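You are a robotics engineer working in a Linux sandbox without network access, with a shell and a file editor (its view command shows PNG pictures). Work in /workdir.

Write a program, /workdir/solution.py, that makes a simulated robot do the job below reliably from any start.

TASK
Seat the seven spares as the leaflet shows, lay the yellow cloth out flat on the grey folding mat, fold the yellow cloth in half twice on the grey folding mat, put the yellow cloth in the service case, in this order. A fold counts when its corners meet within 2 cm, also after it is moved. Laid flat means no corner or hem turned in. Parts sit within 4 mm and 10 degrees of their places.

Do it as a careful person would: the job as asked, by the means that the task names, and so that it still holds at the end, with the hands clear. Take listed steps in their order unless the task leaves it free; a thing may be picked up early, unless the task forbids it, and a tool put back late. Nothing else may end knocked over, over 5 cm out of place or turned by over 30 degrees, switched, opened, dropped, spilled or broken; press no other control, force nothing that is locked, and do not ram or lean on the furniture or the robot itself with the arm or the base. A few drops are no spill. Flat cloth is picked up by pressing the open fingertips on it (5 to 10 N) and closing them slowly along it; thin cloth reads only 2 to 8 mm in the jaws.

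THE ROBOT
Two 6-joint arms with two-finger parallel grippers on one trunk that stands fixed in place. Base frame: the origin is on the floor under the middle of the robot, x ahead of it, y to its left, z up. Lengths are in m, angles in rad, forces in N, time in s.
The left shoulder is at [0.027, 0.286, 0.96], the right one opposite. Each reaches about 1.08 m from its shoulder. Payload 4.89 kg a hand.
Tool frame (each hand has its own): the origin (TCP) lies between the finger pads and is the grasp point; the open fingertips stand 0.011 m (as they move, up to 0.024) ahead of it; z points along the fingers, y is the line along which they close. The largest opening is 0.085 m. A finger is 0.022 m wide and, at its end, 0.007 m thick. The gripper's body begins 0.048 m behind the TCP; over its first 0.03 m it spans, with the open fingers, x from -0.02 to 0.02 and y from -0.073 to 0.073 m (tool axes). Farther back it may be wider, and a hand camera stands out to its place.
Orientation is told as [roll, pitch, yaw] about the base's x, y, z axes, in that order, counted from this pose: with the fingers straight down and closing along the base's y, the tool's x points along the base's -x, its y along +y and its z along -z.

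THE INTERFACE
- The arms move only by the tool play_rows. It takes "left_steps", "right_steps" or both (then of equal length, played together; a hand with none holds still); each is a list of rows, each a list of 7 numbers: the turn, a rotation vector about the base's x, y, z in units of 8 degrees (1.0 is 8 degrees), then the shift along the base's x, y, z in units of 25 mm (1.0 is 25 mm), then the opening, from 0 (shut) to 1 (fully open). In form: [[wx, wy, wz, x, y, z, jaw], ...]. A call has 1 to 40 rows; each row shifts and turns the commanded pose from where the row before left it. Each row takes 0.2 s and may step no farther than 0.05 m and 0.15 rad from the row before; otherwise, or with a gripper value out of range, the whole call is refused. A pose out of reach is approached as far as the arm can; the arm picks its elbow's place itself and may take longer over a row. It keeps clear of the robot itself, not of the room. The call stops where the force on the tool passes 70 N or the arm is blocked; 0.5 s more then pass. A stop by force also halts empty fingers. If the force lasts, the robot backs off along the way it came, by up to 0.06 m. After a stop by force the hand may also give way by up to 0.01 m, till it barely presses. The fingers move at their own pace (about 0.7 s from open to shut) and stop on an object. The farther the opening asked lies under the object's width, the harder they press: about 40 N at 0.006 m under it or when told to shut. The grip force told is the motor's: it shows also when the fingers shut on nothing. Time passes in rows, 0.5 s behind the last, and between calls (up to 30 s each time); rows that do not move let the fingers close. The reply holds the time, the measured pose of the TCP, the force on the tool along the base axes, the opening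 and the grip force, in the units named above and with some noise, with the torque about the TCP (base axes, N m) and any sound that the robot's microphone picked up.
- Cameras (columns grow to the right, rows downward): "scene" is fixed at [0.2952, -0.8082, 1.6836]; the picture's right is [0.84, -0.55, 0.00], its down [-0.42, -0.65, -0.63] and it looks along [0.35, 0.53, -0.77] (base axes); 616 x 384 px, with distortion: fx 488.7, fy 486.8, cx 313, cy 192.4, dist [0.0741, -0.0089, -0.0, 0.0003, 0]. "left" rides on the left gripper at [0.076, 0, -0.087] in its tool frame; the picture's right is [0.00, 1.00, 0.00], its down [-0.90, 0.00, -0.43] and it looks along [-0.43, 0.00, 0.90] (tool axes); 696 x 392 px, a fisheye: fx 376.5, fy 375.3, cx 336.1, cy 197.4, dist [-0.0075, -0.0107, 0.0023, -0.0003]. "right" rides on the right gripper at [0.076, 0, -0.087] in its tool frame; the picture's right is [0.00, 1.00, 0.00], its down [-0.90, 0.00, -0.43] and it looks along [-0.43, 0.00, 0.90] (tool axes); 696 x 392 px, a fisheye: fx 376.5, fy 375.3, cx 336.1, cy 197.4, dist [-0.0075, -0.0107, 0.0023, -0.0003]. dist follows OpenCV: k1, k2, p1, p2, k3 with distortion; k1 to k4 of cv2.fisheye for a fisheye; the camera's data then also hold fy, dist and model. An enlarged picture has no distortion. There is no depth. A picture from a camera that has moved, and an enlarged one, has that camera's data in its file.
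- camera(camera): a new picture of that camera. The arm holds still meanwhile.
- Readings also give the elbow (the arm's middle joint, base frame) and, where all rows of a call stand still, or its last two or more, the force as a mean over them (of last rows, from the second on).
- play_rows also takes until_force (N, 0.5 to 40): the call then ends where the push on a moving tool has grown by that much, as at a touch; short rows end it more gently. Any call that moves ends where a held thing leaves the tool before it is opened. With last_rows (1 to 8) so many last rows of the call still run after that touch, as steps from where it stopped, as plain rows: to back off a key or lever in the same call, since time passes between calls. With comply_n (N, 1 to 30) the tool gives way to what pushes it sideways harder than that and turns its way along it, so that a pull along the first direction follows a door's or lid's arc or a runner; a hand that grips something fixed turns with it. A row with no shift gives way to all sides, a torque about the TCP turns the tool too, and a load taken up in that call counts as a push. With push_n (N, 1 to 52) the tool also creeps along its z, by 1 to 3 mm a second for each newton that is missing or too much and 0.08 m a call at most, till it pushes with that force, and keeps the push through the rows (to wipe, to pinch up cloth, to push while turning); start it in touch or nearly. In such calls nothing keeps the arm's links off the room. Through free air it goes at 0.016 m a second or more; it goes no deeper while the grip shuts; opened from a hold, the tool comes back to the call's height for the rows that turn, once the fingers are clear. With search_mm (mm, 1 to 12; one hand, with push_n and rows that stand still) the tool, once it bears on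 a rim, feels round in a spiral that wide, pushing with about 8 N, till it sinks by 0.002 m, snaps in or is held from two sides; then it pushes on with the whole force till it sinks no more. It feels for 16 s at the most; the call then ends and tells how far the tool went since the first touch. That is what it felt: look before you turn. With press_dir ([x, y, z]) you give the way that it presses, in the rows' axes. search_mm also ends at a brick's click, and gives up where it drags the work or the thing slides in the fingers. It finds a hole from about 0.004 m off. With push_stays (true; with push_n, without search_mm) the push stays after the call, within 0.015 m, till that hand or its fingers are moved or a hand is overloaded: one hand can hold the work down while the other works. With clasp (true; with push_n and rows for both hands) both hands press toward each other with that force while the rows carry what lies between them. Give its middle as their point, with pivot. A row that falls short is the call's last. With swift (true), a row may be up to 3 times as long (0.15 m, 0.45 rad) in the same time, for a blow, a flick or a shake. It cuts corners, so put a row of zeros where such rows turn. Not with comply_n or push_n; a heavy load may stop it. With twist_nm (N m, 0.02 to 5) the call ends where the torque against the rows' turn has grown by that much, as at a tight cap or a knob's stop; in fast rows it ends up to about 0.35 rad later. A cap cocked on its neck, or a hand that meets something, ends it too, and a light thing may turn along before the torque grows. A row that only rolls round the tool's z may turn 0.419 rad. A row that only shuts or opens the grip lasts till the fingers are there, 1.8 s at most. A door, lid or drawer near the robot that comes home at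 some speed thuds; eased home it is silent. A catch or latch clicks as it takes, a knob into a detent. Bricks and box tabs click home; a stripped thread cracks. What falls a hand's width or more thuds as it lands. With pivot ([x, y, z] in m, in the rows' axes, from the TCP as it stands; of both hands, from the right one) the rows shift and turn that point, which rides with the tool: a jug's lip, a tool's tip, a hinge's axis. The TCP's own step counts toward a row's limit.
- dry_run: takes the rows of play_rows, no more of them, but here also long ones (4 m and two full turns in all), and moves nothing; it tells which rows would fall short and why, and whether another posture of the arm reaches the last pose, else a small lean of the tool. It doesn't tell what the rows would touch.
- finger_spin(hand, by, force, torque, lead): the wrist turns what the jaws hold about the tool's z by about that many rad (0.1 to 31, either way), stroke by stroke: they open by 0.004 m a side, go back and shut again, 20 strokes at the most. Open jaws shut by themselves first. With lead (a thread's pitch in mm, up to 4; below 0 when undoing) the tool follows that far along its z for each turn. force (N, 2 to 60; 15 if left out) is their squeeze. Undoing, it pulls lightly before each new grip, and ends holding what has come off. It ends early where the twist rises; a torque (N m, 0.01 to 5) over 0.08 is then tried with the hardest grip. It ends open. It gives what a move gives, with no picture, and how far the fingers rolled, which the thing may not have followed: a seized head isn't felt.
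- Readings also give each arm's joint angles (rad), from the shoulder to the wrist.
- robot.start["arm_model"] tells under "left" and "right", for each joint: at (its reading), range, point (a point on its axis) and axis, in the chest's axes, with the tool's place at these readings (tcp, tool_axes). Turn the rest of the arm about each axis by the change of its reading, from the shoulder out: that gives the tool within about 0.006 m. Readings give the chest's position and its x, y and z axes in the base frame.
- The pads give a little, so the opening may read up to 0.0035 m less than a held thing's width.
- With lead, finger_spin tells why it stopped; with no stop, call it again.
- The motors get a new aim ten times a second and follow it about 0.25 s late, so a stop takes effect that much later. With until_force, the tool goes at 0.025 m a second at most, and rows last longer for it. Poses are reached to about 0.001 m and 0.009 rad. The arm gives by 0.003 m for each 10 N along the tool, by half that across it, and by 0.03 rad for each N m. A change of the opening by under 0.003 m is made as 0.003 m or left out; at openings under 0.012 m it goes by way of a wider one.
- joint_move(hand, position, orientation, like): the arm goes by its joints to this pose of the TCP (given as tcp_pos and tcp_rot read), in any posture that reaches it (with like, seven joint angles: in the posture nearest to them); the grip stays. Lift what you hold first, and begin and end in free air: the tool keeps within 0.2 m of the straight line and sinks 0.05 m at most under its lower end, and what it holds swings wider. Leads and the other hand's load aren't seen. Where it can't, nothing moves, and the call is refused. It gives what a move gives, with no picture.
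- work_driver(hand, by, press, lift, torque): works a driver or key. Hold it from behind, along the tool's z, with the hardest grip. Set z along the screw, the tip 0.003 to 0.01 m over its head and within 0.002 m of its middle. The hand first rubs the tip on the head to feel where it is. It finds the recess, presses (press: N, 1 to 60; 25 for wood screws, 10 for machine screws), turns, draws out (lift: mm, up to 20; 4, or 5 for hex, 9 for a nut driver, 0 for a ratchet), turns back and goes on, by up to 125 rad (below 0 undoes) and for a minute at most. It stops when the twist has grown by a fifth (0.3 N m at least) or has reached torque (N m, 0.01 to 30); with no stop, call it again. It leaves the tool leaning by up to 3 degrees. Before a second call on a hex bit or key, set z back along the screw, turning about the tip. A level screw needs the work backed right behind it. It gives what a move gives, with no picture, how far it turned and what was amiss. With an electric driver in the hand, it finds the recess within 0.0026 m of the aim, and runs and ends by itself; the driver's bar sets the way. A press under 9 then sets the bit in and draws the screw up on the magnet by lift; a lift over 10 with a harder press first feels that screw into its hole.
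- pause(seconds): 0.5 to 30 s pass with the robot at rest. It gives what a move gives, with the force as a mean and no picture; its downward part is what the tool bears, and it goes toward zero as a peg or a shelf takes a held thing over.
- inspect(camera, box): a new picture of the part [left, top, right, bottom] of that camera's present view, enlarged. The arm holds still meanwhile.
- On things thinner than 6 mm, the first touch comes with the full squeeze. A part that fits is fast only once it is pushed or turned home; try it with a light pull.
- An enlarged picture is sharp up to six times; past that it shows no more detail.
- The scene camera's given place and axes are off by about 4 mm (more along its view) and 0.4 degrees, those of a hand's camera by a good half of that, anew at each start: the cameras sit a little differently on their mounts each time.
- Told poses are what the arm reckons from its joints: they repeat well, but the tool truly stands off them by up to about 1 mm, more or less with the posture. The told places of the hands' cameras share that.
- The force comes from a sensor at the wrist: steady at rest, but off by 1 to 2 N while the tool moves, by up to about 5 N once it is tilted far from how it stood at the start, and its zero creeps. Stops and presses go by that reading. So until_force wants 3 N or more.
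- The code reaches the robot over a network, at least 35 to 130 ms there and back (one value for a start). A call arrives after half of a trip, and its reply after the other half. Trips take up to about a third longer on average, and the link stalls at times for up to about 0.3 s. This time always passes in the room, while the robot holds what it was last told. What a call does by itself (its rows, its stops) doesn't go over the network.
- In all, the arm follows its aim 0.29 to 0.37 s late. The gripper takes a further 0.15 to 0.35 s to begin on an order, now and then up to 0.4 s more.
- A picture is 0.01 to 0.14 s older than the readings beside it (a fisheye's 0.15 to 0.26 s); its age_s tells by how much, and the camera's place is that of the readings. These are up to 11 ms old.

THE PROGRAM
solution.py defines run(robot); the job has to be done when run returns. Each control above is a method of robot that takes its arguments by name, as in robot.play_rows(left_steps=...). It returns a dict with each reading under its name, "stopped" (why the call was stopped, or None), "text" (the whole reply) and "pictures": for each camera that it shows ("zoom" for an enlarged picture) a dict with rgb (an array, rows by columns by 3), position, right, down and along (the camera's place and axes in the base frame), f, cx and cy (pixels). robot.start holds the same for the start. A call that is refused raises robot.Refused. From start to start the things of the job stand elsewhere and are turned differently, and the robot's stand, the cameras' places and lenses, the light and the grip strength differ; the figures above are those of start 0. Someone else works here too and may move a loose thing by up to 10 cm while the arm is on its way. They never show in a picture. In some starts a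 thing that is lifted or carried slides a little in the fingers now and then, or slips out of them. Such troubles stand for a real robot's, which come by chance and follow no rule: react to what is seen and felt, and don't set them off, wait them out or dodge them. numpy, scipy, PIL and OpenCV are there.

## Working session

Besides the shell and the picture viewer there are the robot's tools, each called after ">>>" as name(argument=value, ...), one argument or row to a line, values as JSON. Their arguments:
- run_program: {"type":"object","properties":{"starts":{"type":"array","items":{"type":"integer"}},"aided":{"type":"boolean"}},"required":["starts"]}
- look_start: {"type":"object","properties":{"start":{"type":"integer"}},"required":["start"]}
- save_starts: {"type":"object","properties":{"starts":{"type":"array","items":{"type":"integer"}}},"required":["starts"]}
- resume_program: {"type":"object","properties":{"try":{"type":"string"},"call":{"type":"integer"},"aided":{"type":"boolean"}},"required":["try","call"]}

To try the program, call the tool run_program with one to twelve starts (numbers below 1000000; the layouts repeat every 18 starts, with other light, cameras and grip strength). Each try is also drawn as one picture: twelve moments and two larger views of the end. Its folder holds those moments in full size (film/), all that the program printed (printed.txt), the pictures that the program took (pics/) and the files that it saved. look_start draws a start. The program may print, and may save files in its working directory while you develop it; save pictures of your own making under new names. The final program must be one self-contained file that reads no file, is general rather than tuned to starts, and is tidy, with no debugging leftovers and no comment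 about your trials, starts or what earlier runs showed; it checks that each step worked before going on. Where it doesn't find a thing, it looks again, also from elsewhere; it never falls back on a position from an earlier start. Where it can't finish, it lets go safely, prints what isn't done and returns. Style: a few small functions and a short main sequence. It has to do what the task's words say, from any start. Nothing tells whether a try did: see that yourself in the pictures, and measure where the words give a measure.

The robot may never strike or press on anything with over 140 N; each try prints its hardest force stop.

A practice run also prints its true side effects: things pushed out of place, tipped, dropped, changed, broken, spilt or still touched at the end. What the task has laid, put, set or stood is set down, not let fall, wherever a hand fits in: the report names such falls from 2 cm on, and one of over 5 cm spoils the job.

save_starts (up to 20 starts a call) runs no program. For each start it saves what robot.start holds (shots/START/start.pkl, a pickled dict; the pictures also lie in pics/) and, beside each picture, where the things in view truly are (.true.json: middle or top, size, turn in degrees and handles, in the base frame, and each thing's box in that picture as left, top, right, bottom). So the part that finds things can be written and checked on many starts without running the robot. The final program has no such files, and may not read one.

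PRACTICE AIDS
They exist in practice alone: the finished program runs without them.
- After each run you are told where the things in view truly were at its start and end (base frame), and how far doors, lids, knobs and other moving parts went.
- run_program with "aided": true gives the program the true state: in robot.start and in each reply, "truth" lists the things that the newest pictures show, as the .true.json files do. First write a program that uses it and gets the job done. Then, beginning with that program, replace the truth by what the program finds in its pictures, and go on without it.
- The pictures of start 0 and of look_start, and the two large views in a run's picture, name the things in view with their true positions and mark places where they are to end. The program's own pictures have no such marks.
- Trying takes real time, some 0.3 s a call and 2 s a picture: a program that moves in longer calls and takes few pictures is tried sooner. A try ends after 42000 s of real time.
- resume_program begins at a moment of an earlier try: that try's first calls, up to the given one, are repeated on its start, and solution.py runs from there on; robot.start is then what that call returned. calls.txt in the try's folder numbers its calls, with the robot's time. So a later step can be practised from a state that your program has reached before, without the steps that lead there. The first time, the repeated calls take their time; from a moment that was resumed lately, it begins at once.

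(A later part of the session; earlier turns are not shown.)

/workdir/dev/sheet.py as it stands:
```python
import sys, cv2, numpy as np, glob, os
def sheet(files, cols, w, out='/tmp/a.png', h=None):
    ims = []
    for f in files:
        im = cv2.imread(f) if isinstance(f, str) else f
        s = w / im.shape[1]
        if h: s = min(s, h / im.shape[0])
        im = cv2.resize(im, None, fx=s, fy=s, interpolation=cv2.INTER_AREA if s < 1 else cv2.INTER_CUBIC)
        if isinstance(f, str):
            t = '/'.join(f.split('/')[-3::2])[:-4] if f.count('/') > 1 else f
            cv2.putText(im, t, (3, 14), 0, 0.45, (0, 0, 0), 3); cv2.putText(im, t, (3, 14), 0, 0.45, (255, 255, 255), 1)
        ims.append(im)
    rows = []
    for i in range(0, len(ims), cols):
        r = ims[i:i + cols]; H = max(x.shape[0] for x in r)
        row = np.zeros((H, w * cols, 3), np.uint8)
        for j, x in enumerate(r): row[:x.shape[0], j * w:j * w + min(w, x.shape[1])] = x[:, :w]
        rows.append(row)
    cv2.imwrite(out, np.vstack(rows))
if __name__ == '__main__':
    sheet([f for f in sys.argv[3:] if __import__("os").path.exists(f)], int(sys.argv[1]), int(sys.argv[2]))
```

View /tmp/c1.png

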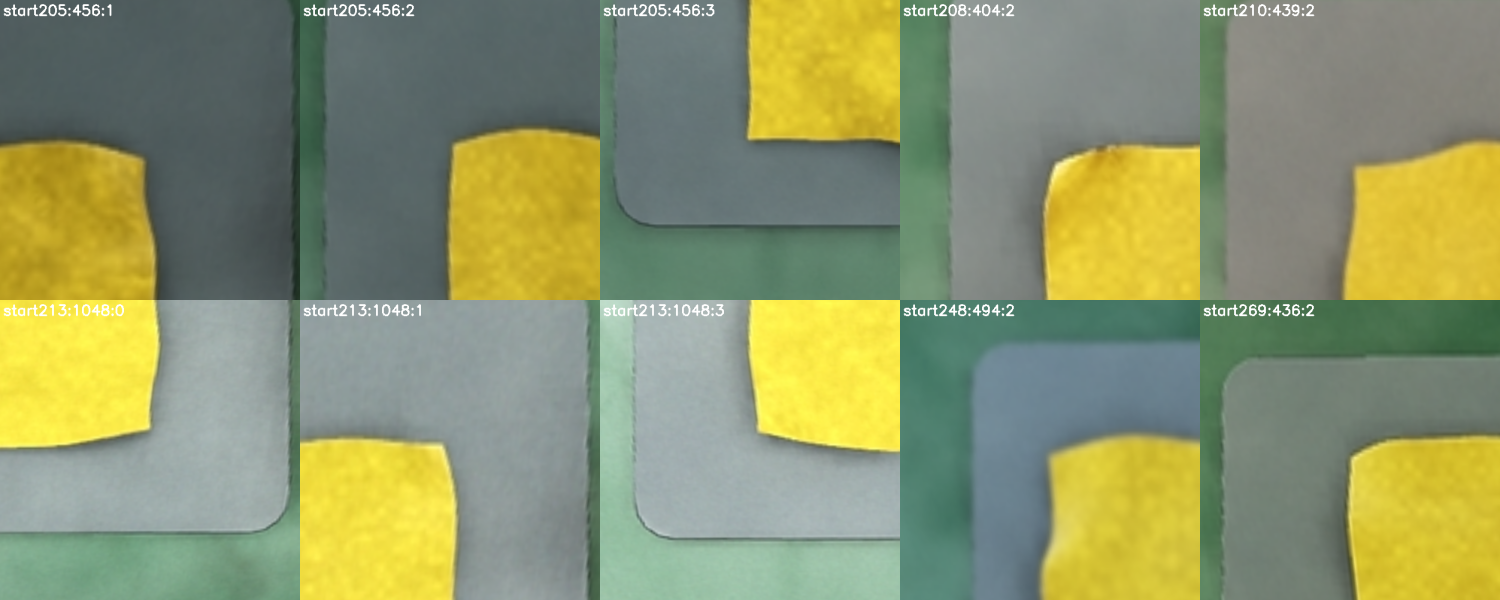

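View /tmp/c4.png

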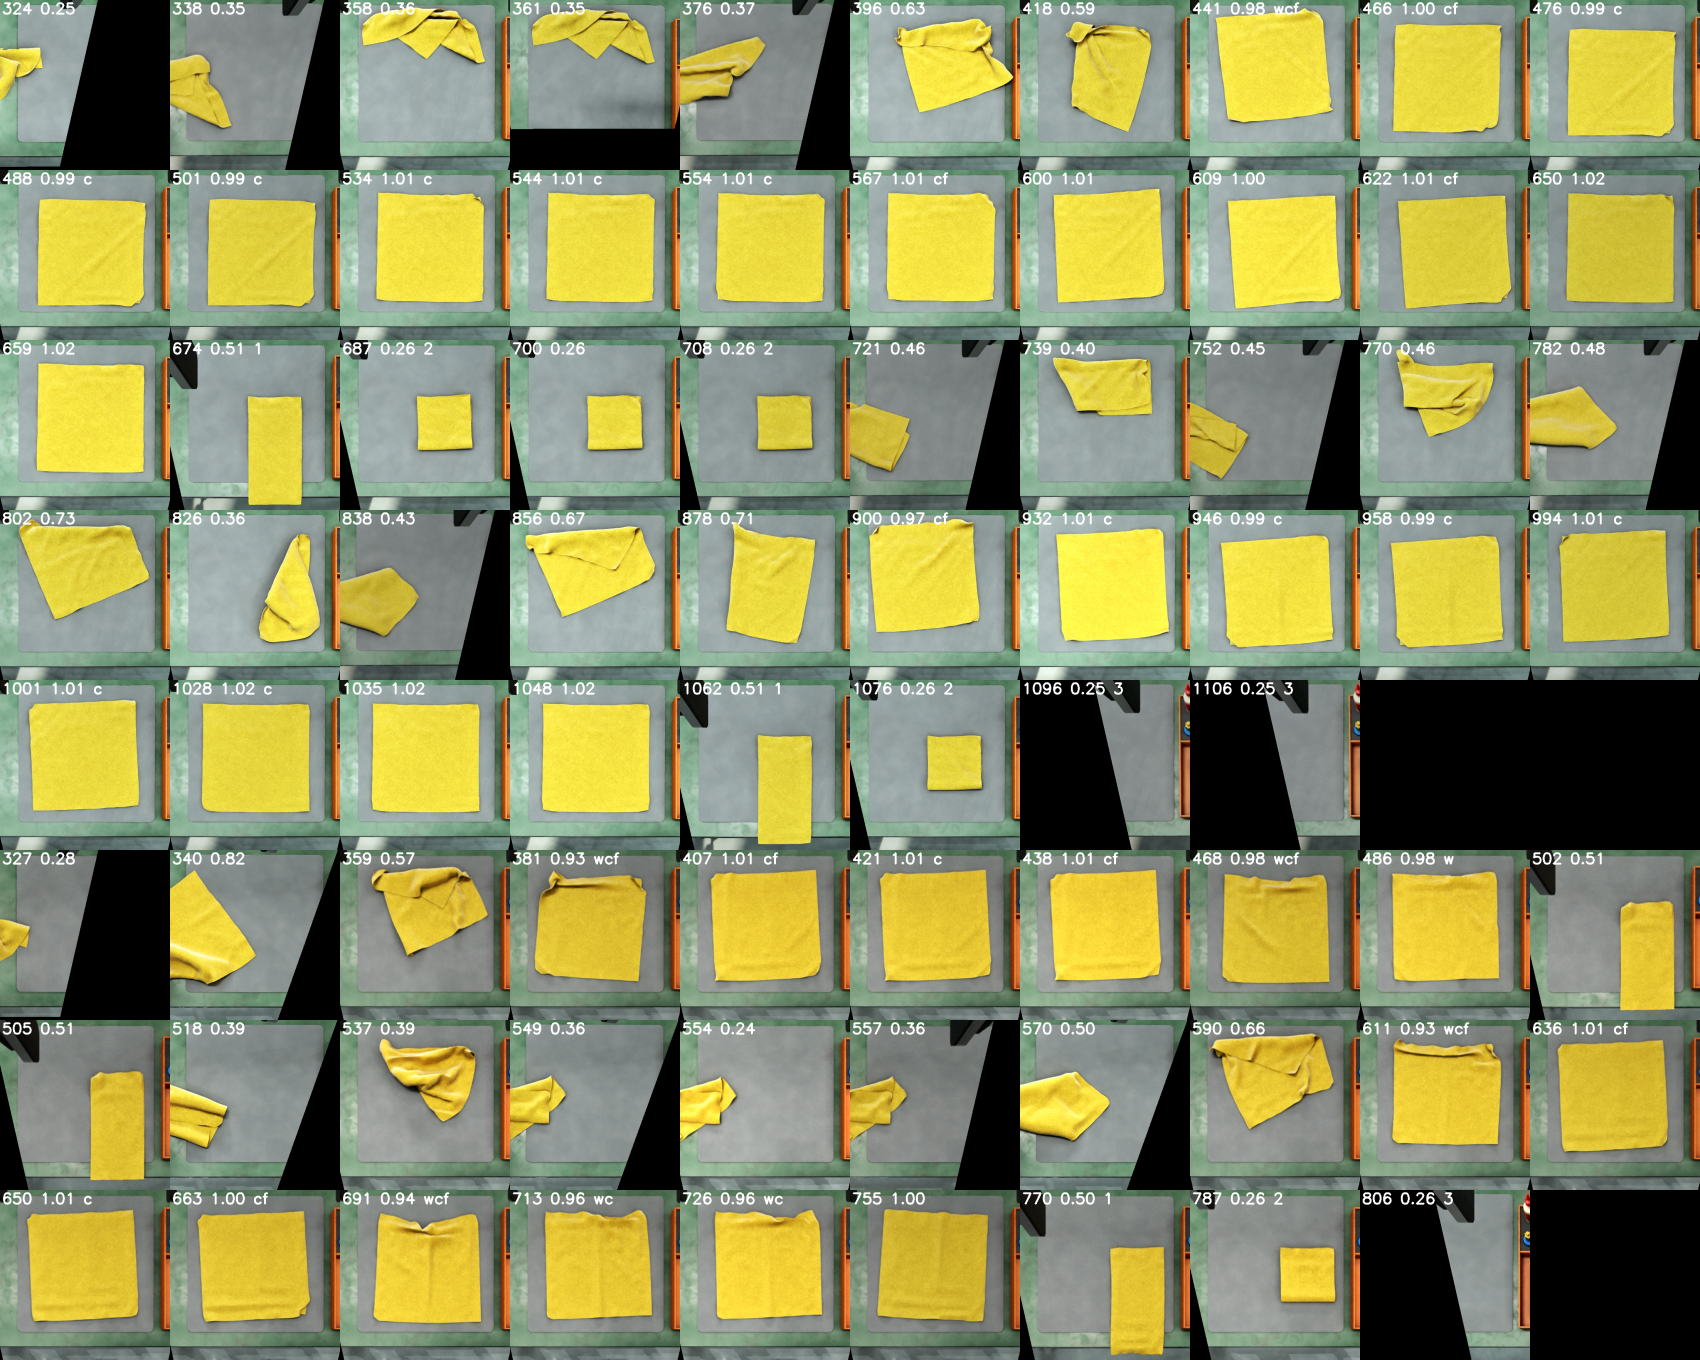

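```bash
cd /workdir && f(){ ls runs/158_start$1/pics/*_zoom.png | awk -F/ -v e=$2 '{split($4,a,"_"); n=a[1]+0; if (n>75 && n<e) print}'; }; python3 dev/sheet.py 16 122 $(f 205 366; f 210 348; f 213 324; f 218 327) && cp /tmp/a.png /tmp/s1.png; python3 dev/sheet.py 16 122 $(f 217 400; f 242 368; f 269 318) && cp /tmp/a.png /tmp/s2.png
```

```text
(no output)
```

View /tmp/s1.png

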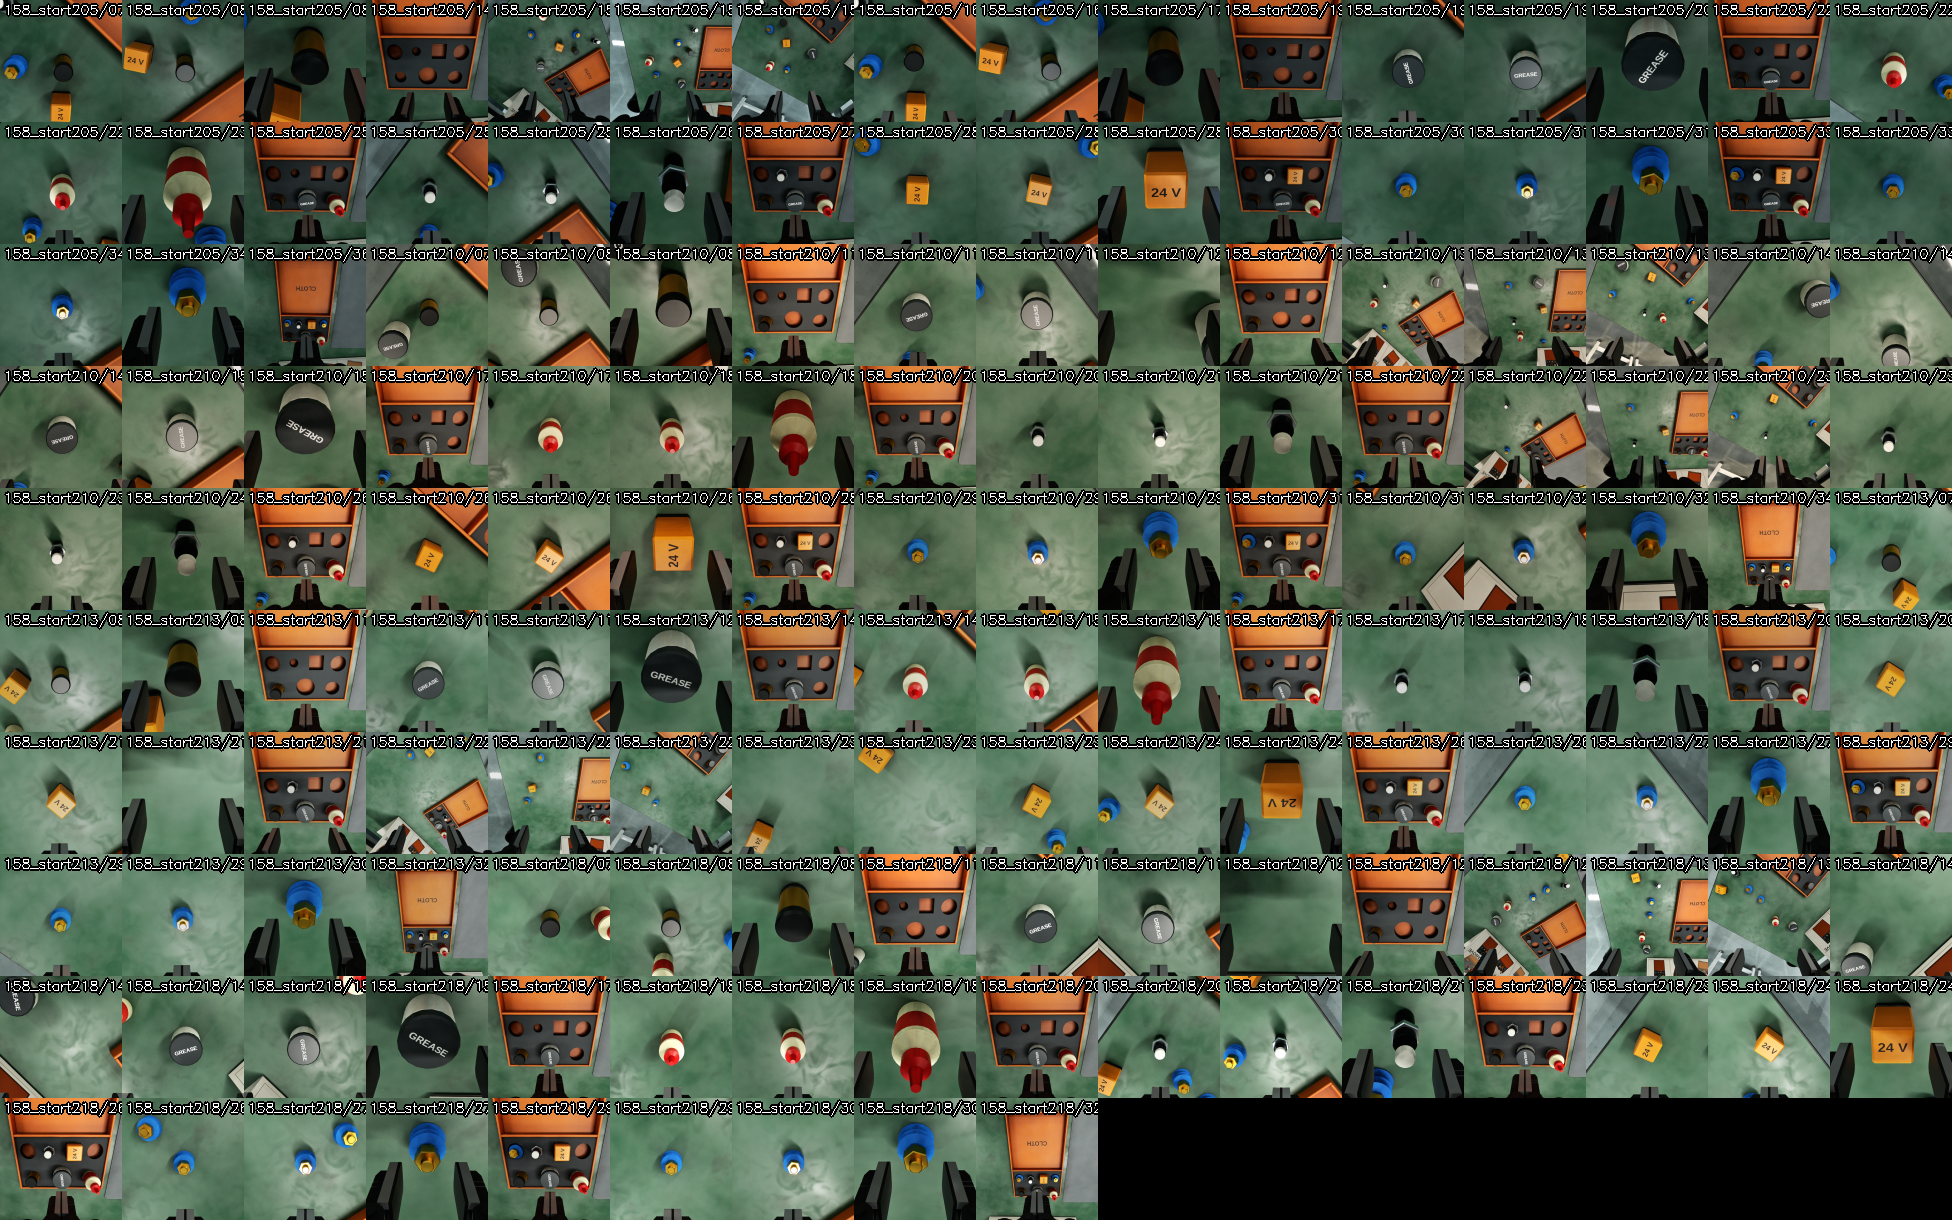

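View /tmp/s2.png

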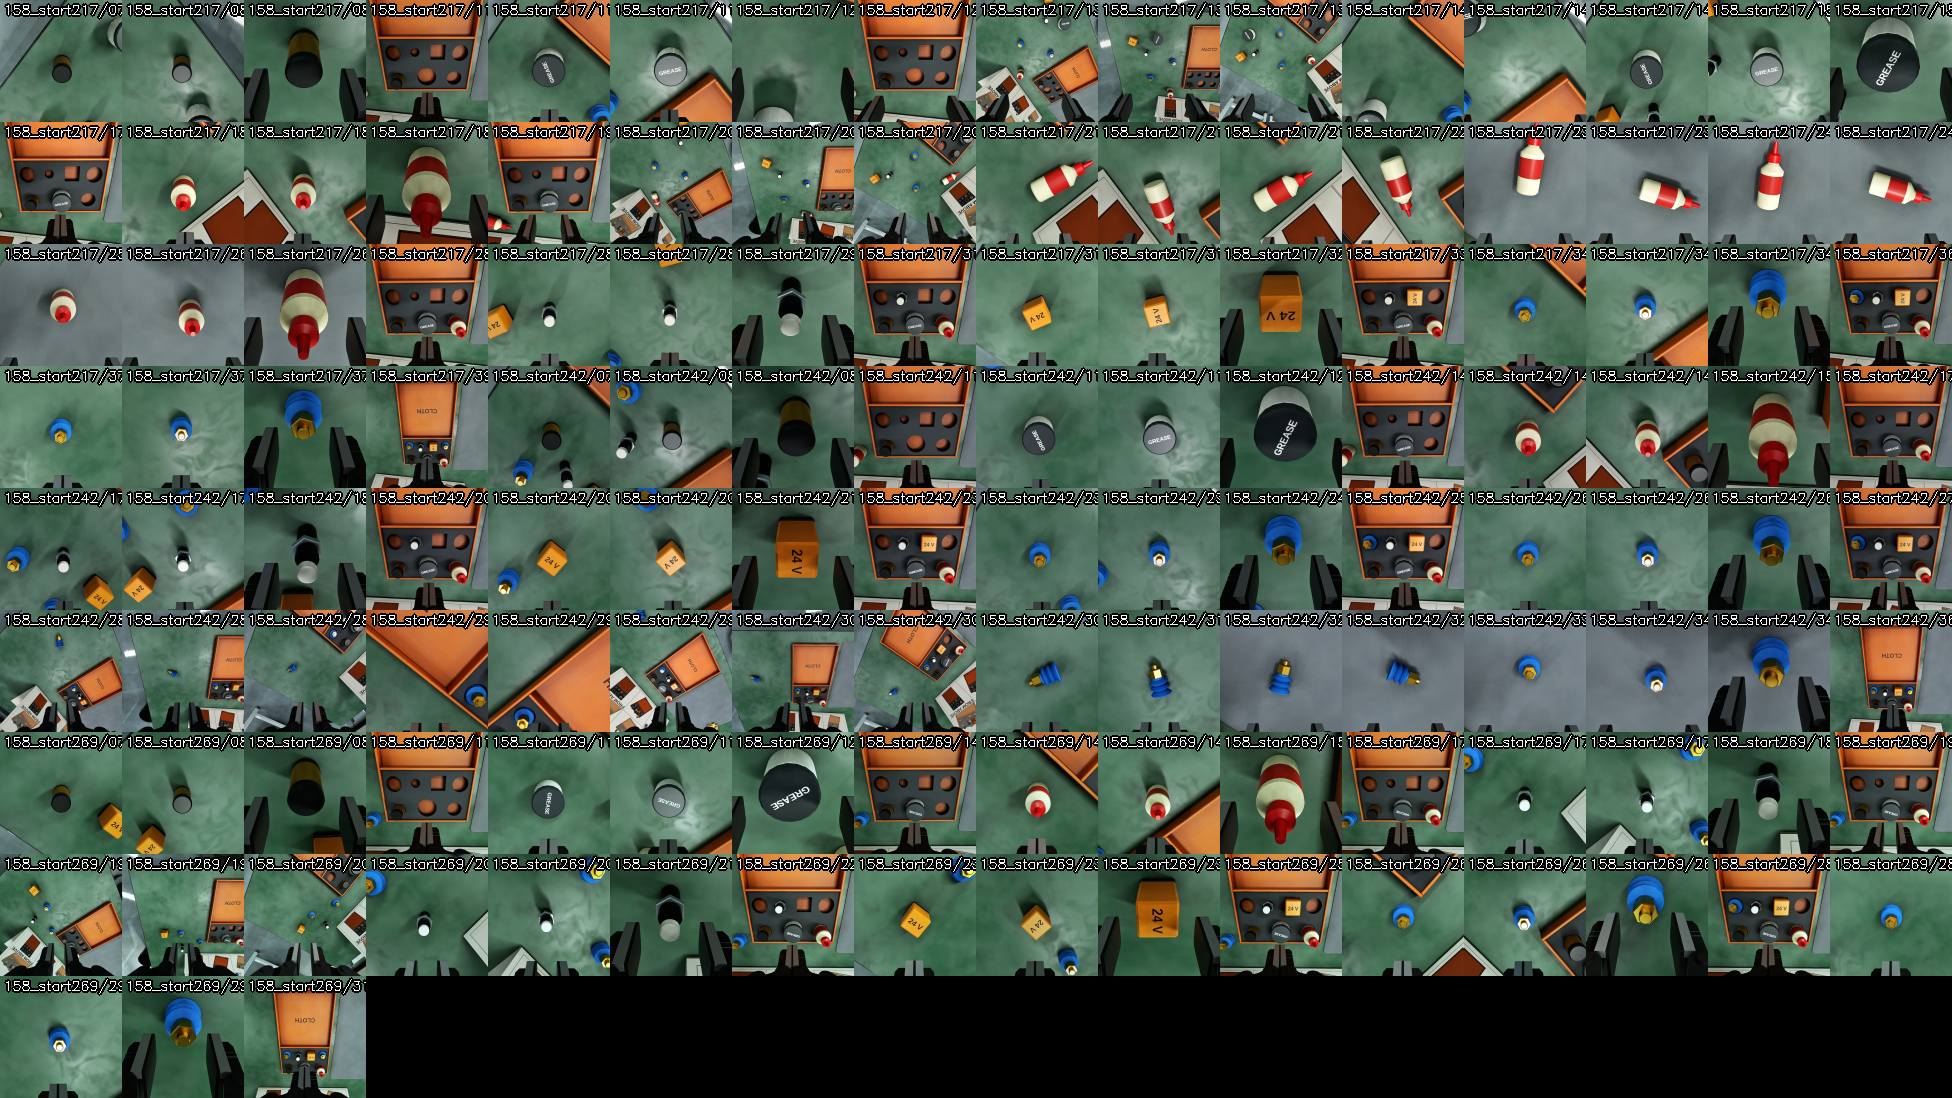

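```bash
cd /workdir && cmp solution.py runs/158_start204/solution.py && echo same; grep -nE "truth|pickle|open\(|\blog\(|#D|imwrite|imread|print\(|sleep|TODO|start [0-9]|trial" solution.py; echo ---; grep -n "#" solution.py; sed -n 1,22p solution.py; tail -26 solution.py
```

```text
same
234:    red, green, blue = np.moveaxis(np.log(image + 12), -1, 0)
247:    dx, dy = np.nan_to_num(np.gradient(np.atleast_3d(blur(np.log(image + 25), 1)), axis=(0, 1)))
908:    shade, core = np.log(np.nan_to_num(sample(cloth.pic, places, CLOTH_TOP)[..., :2].mean(-1)) + 10), np.float32(depth > 0.003)
1637:        print('Done: the spares are seated and the folded cloth is in the case.')
1639:        print(f'Not done: {left_to_do} ({trouble}).')
---
22:# ---------------------------------------------------------------- geometry
87:# ---------------------------------------------------------------- the robot
189:# ---------------------------------------------------------------- pictures
323:# ---------------------------------------------------------------- finding the mat, the case and the spares
325:# Per spare, in m: radius, height, width between the pads, height of the fingertips over its foot.
329:# Its bands from foot to top, in mm: from, to, radius, colour.
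386:# The leaflet's order, with each pocket's place on the case (mm) and its outline.
572:# ---------------------------------------------------------------- seating the spares
799:# ---------------------------------------------------------------- seeing the cloth
975:# ---------------------------------------------------------------- handling the cloth
1162:# ---------------------------------------------------------------- laying the cloth flat
1483:# ---------------------------------------------------------------- folding and stowing the cloth
1620:# ---------------------------------------------------------------- the job
"""Pack the service case: seat the seven spares, then flatten the cloth, fold it twice and stow it."""
from collections import namedtuple
from itertools import chain, permutations
from types import SimpleNamespace

import cv2
import numpy as np
from scipy.ndimage import gaussian_filter1d, maximum_filter1d
from scipy.optimize import least_squares
from scipy.spatial.transform import Rotation

HANDS = ('left', 'right')
ARM_ROOT = {'left': np.array([0.06, 0.42, 0.96]), 'right': np.array([0.06, -0.42, 0.96])}
OPEN = 0.085
TABLE = 0.74


class Unfinished(Exception):
    """A step of the job could not be done."""


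# ---------------------------------------------------------------- geometry
                return
            stage = seen
    raise Unfinished('the cloth could not be folded and stowed')


# ---------------------------------------------------------------- the job

def clear_away(arms):
    """Set down whatever is still held and take both hands clear."""
    release(arms)
    for hand in HANDS:
        arms.park(hand)


def run(robot):
    arms, left_to_do = Arms(robot), 'the spares and the cloth'
    try:
        scene = survey(arms)
        while scene.filled < len(POCKETS):
            seat_next(arms, scene)
        left_to_do = 'the cloth'
        pack_cloth(arms, scene)
        print('Done: the spares are seated and the folded cloth is in the case.')
    except (Unfinished, robot.Refused) as trouble:
        print(f'Not done: {left_to_do} ({trouble}).')
    clear_away(arms)
```

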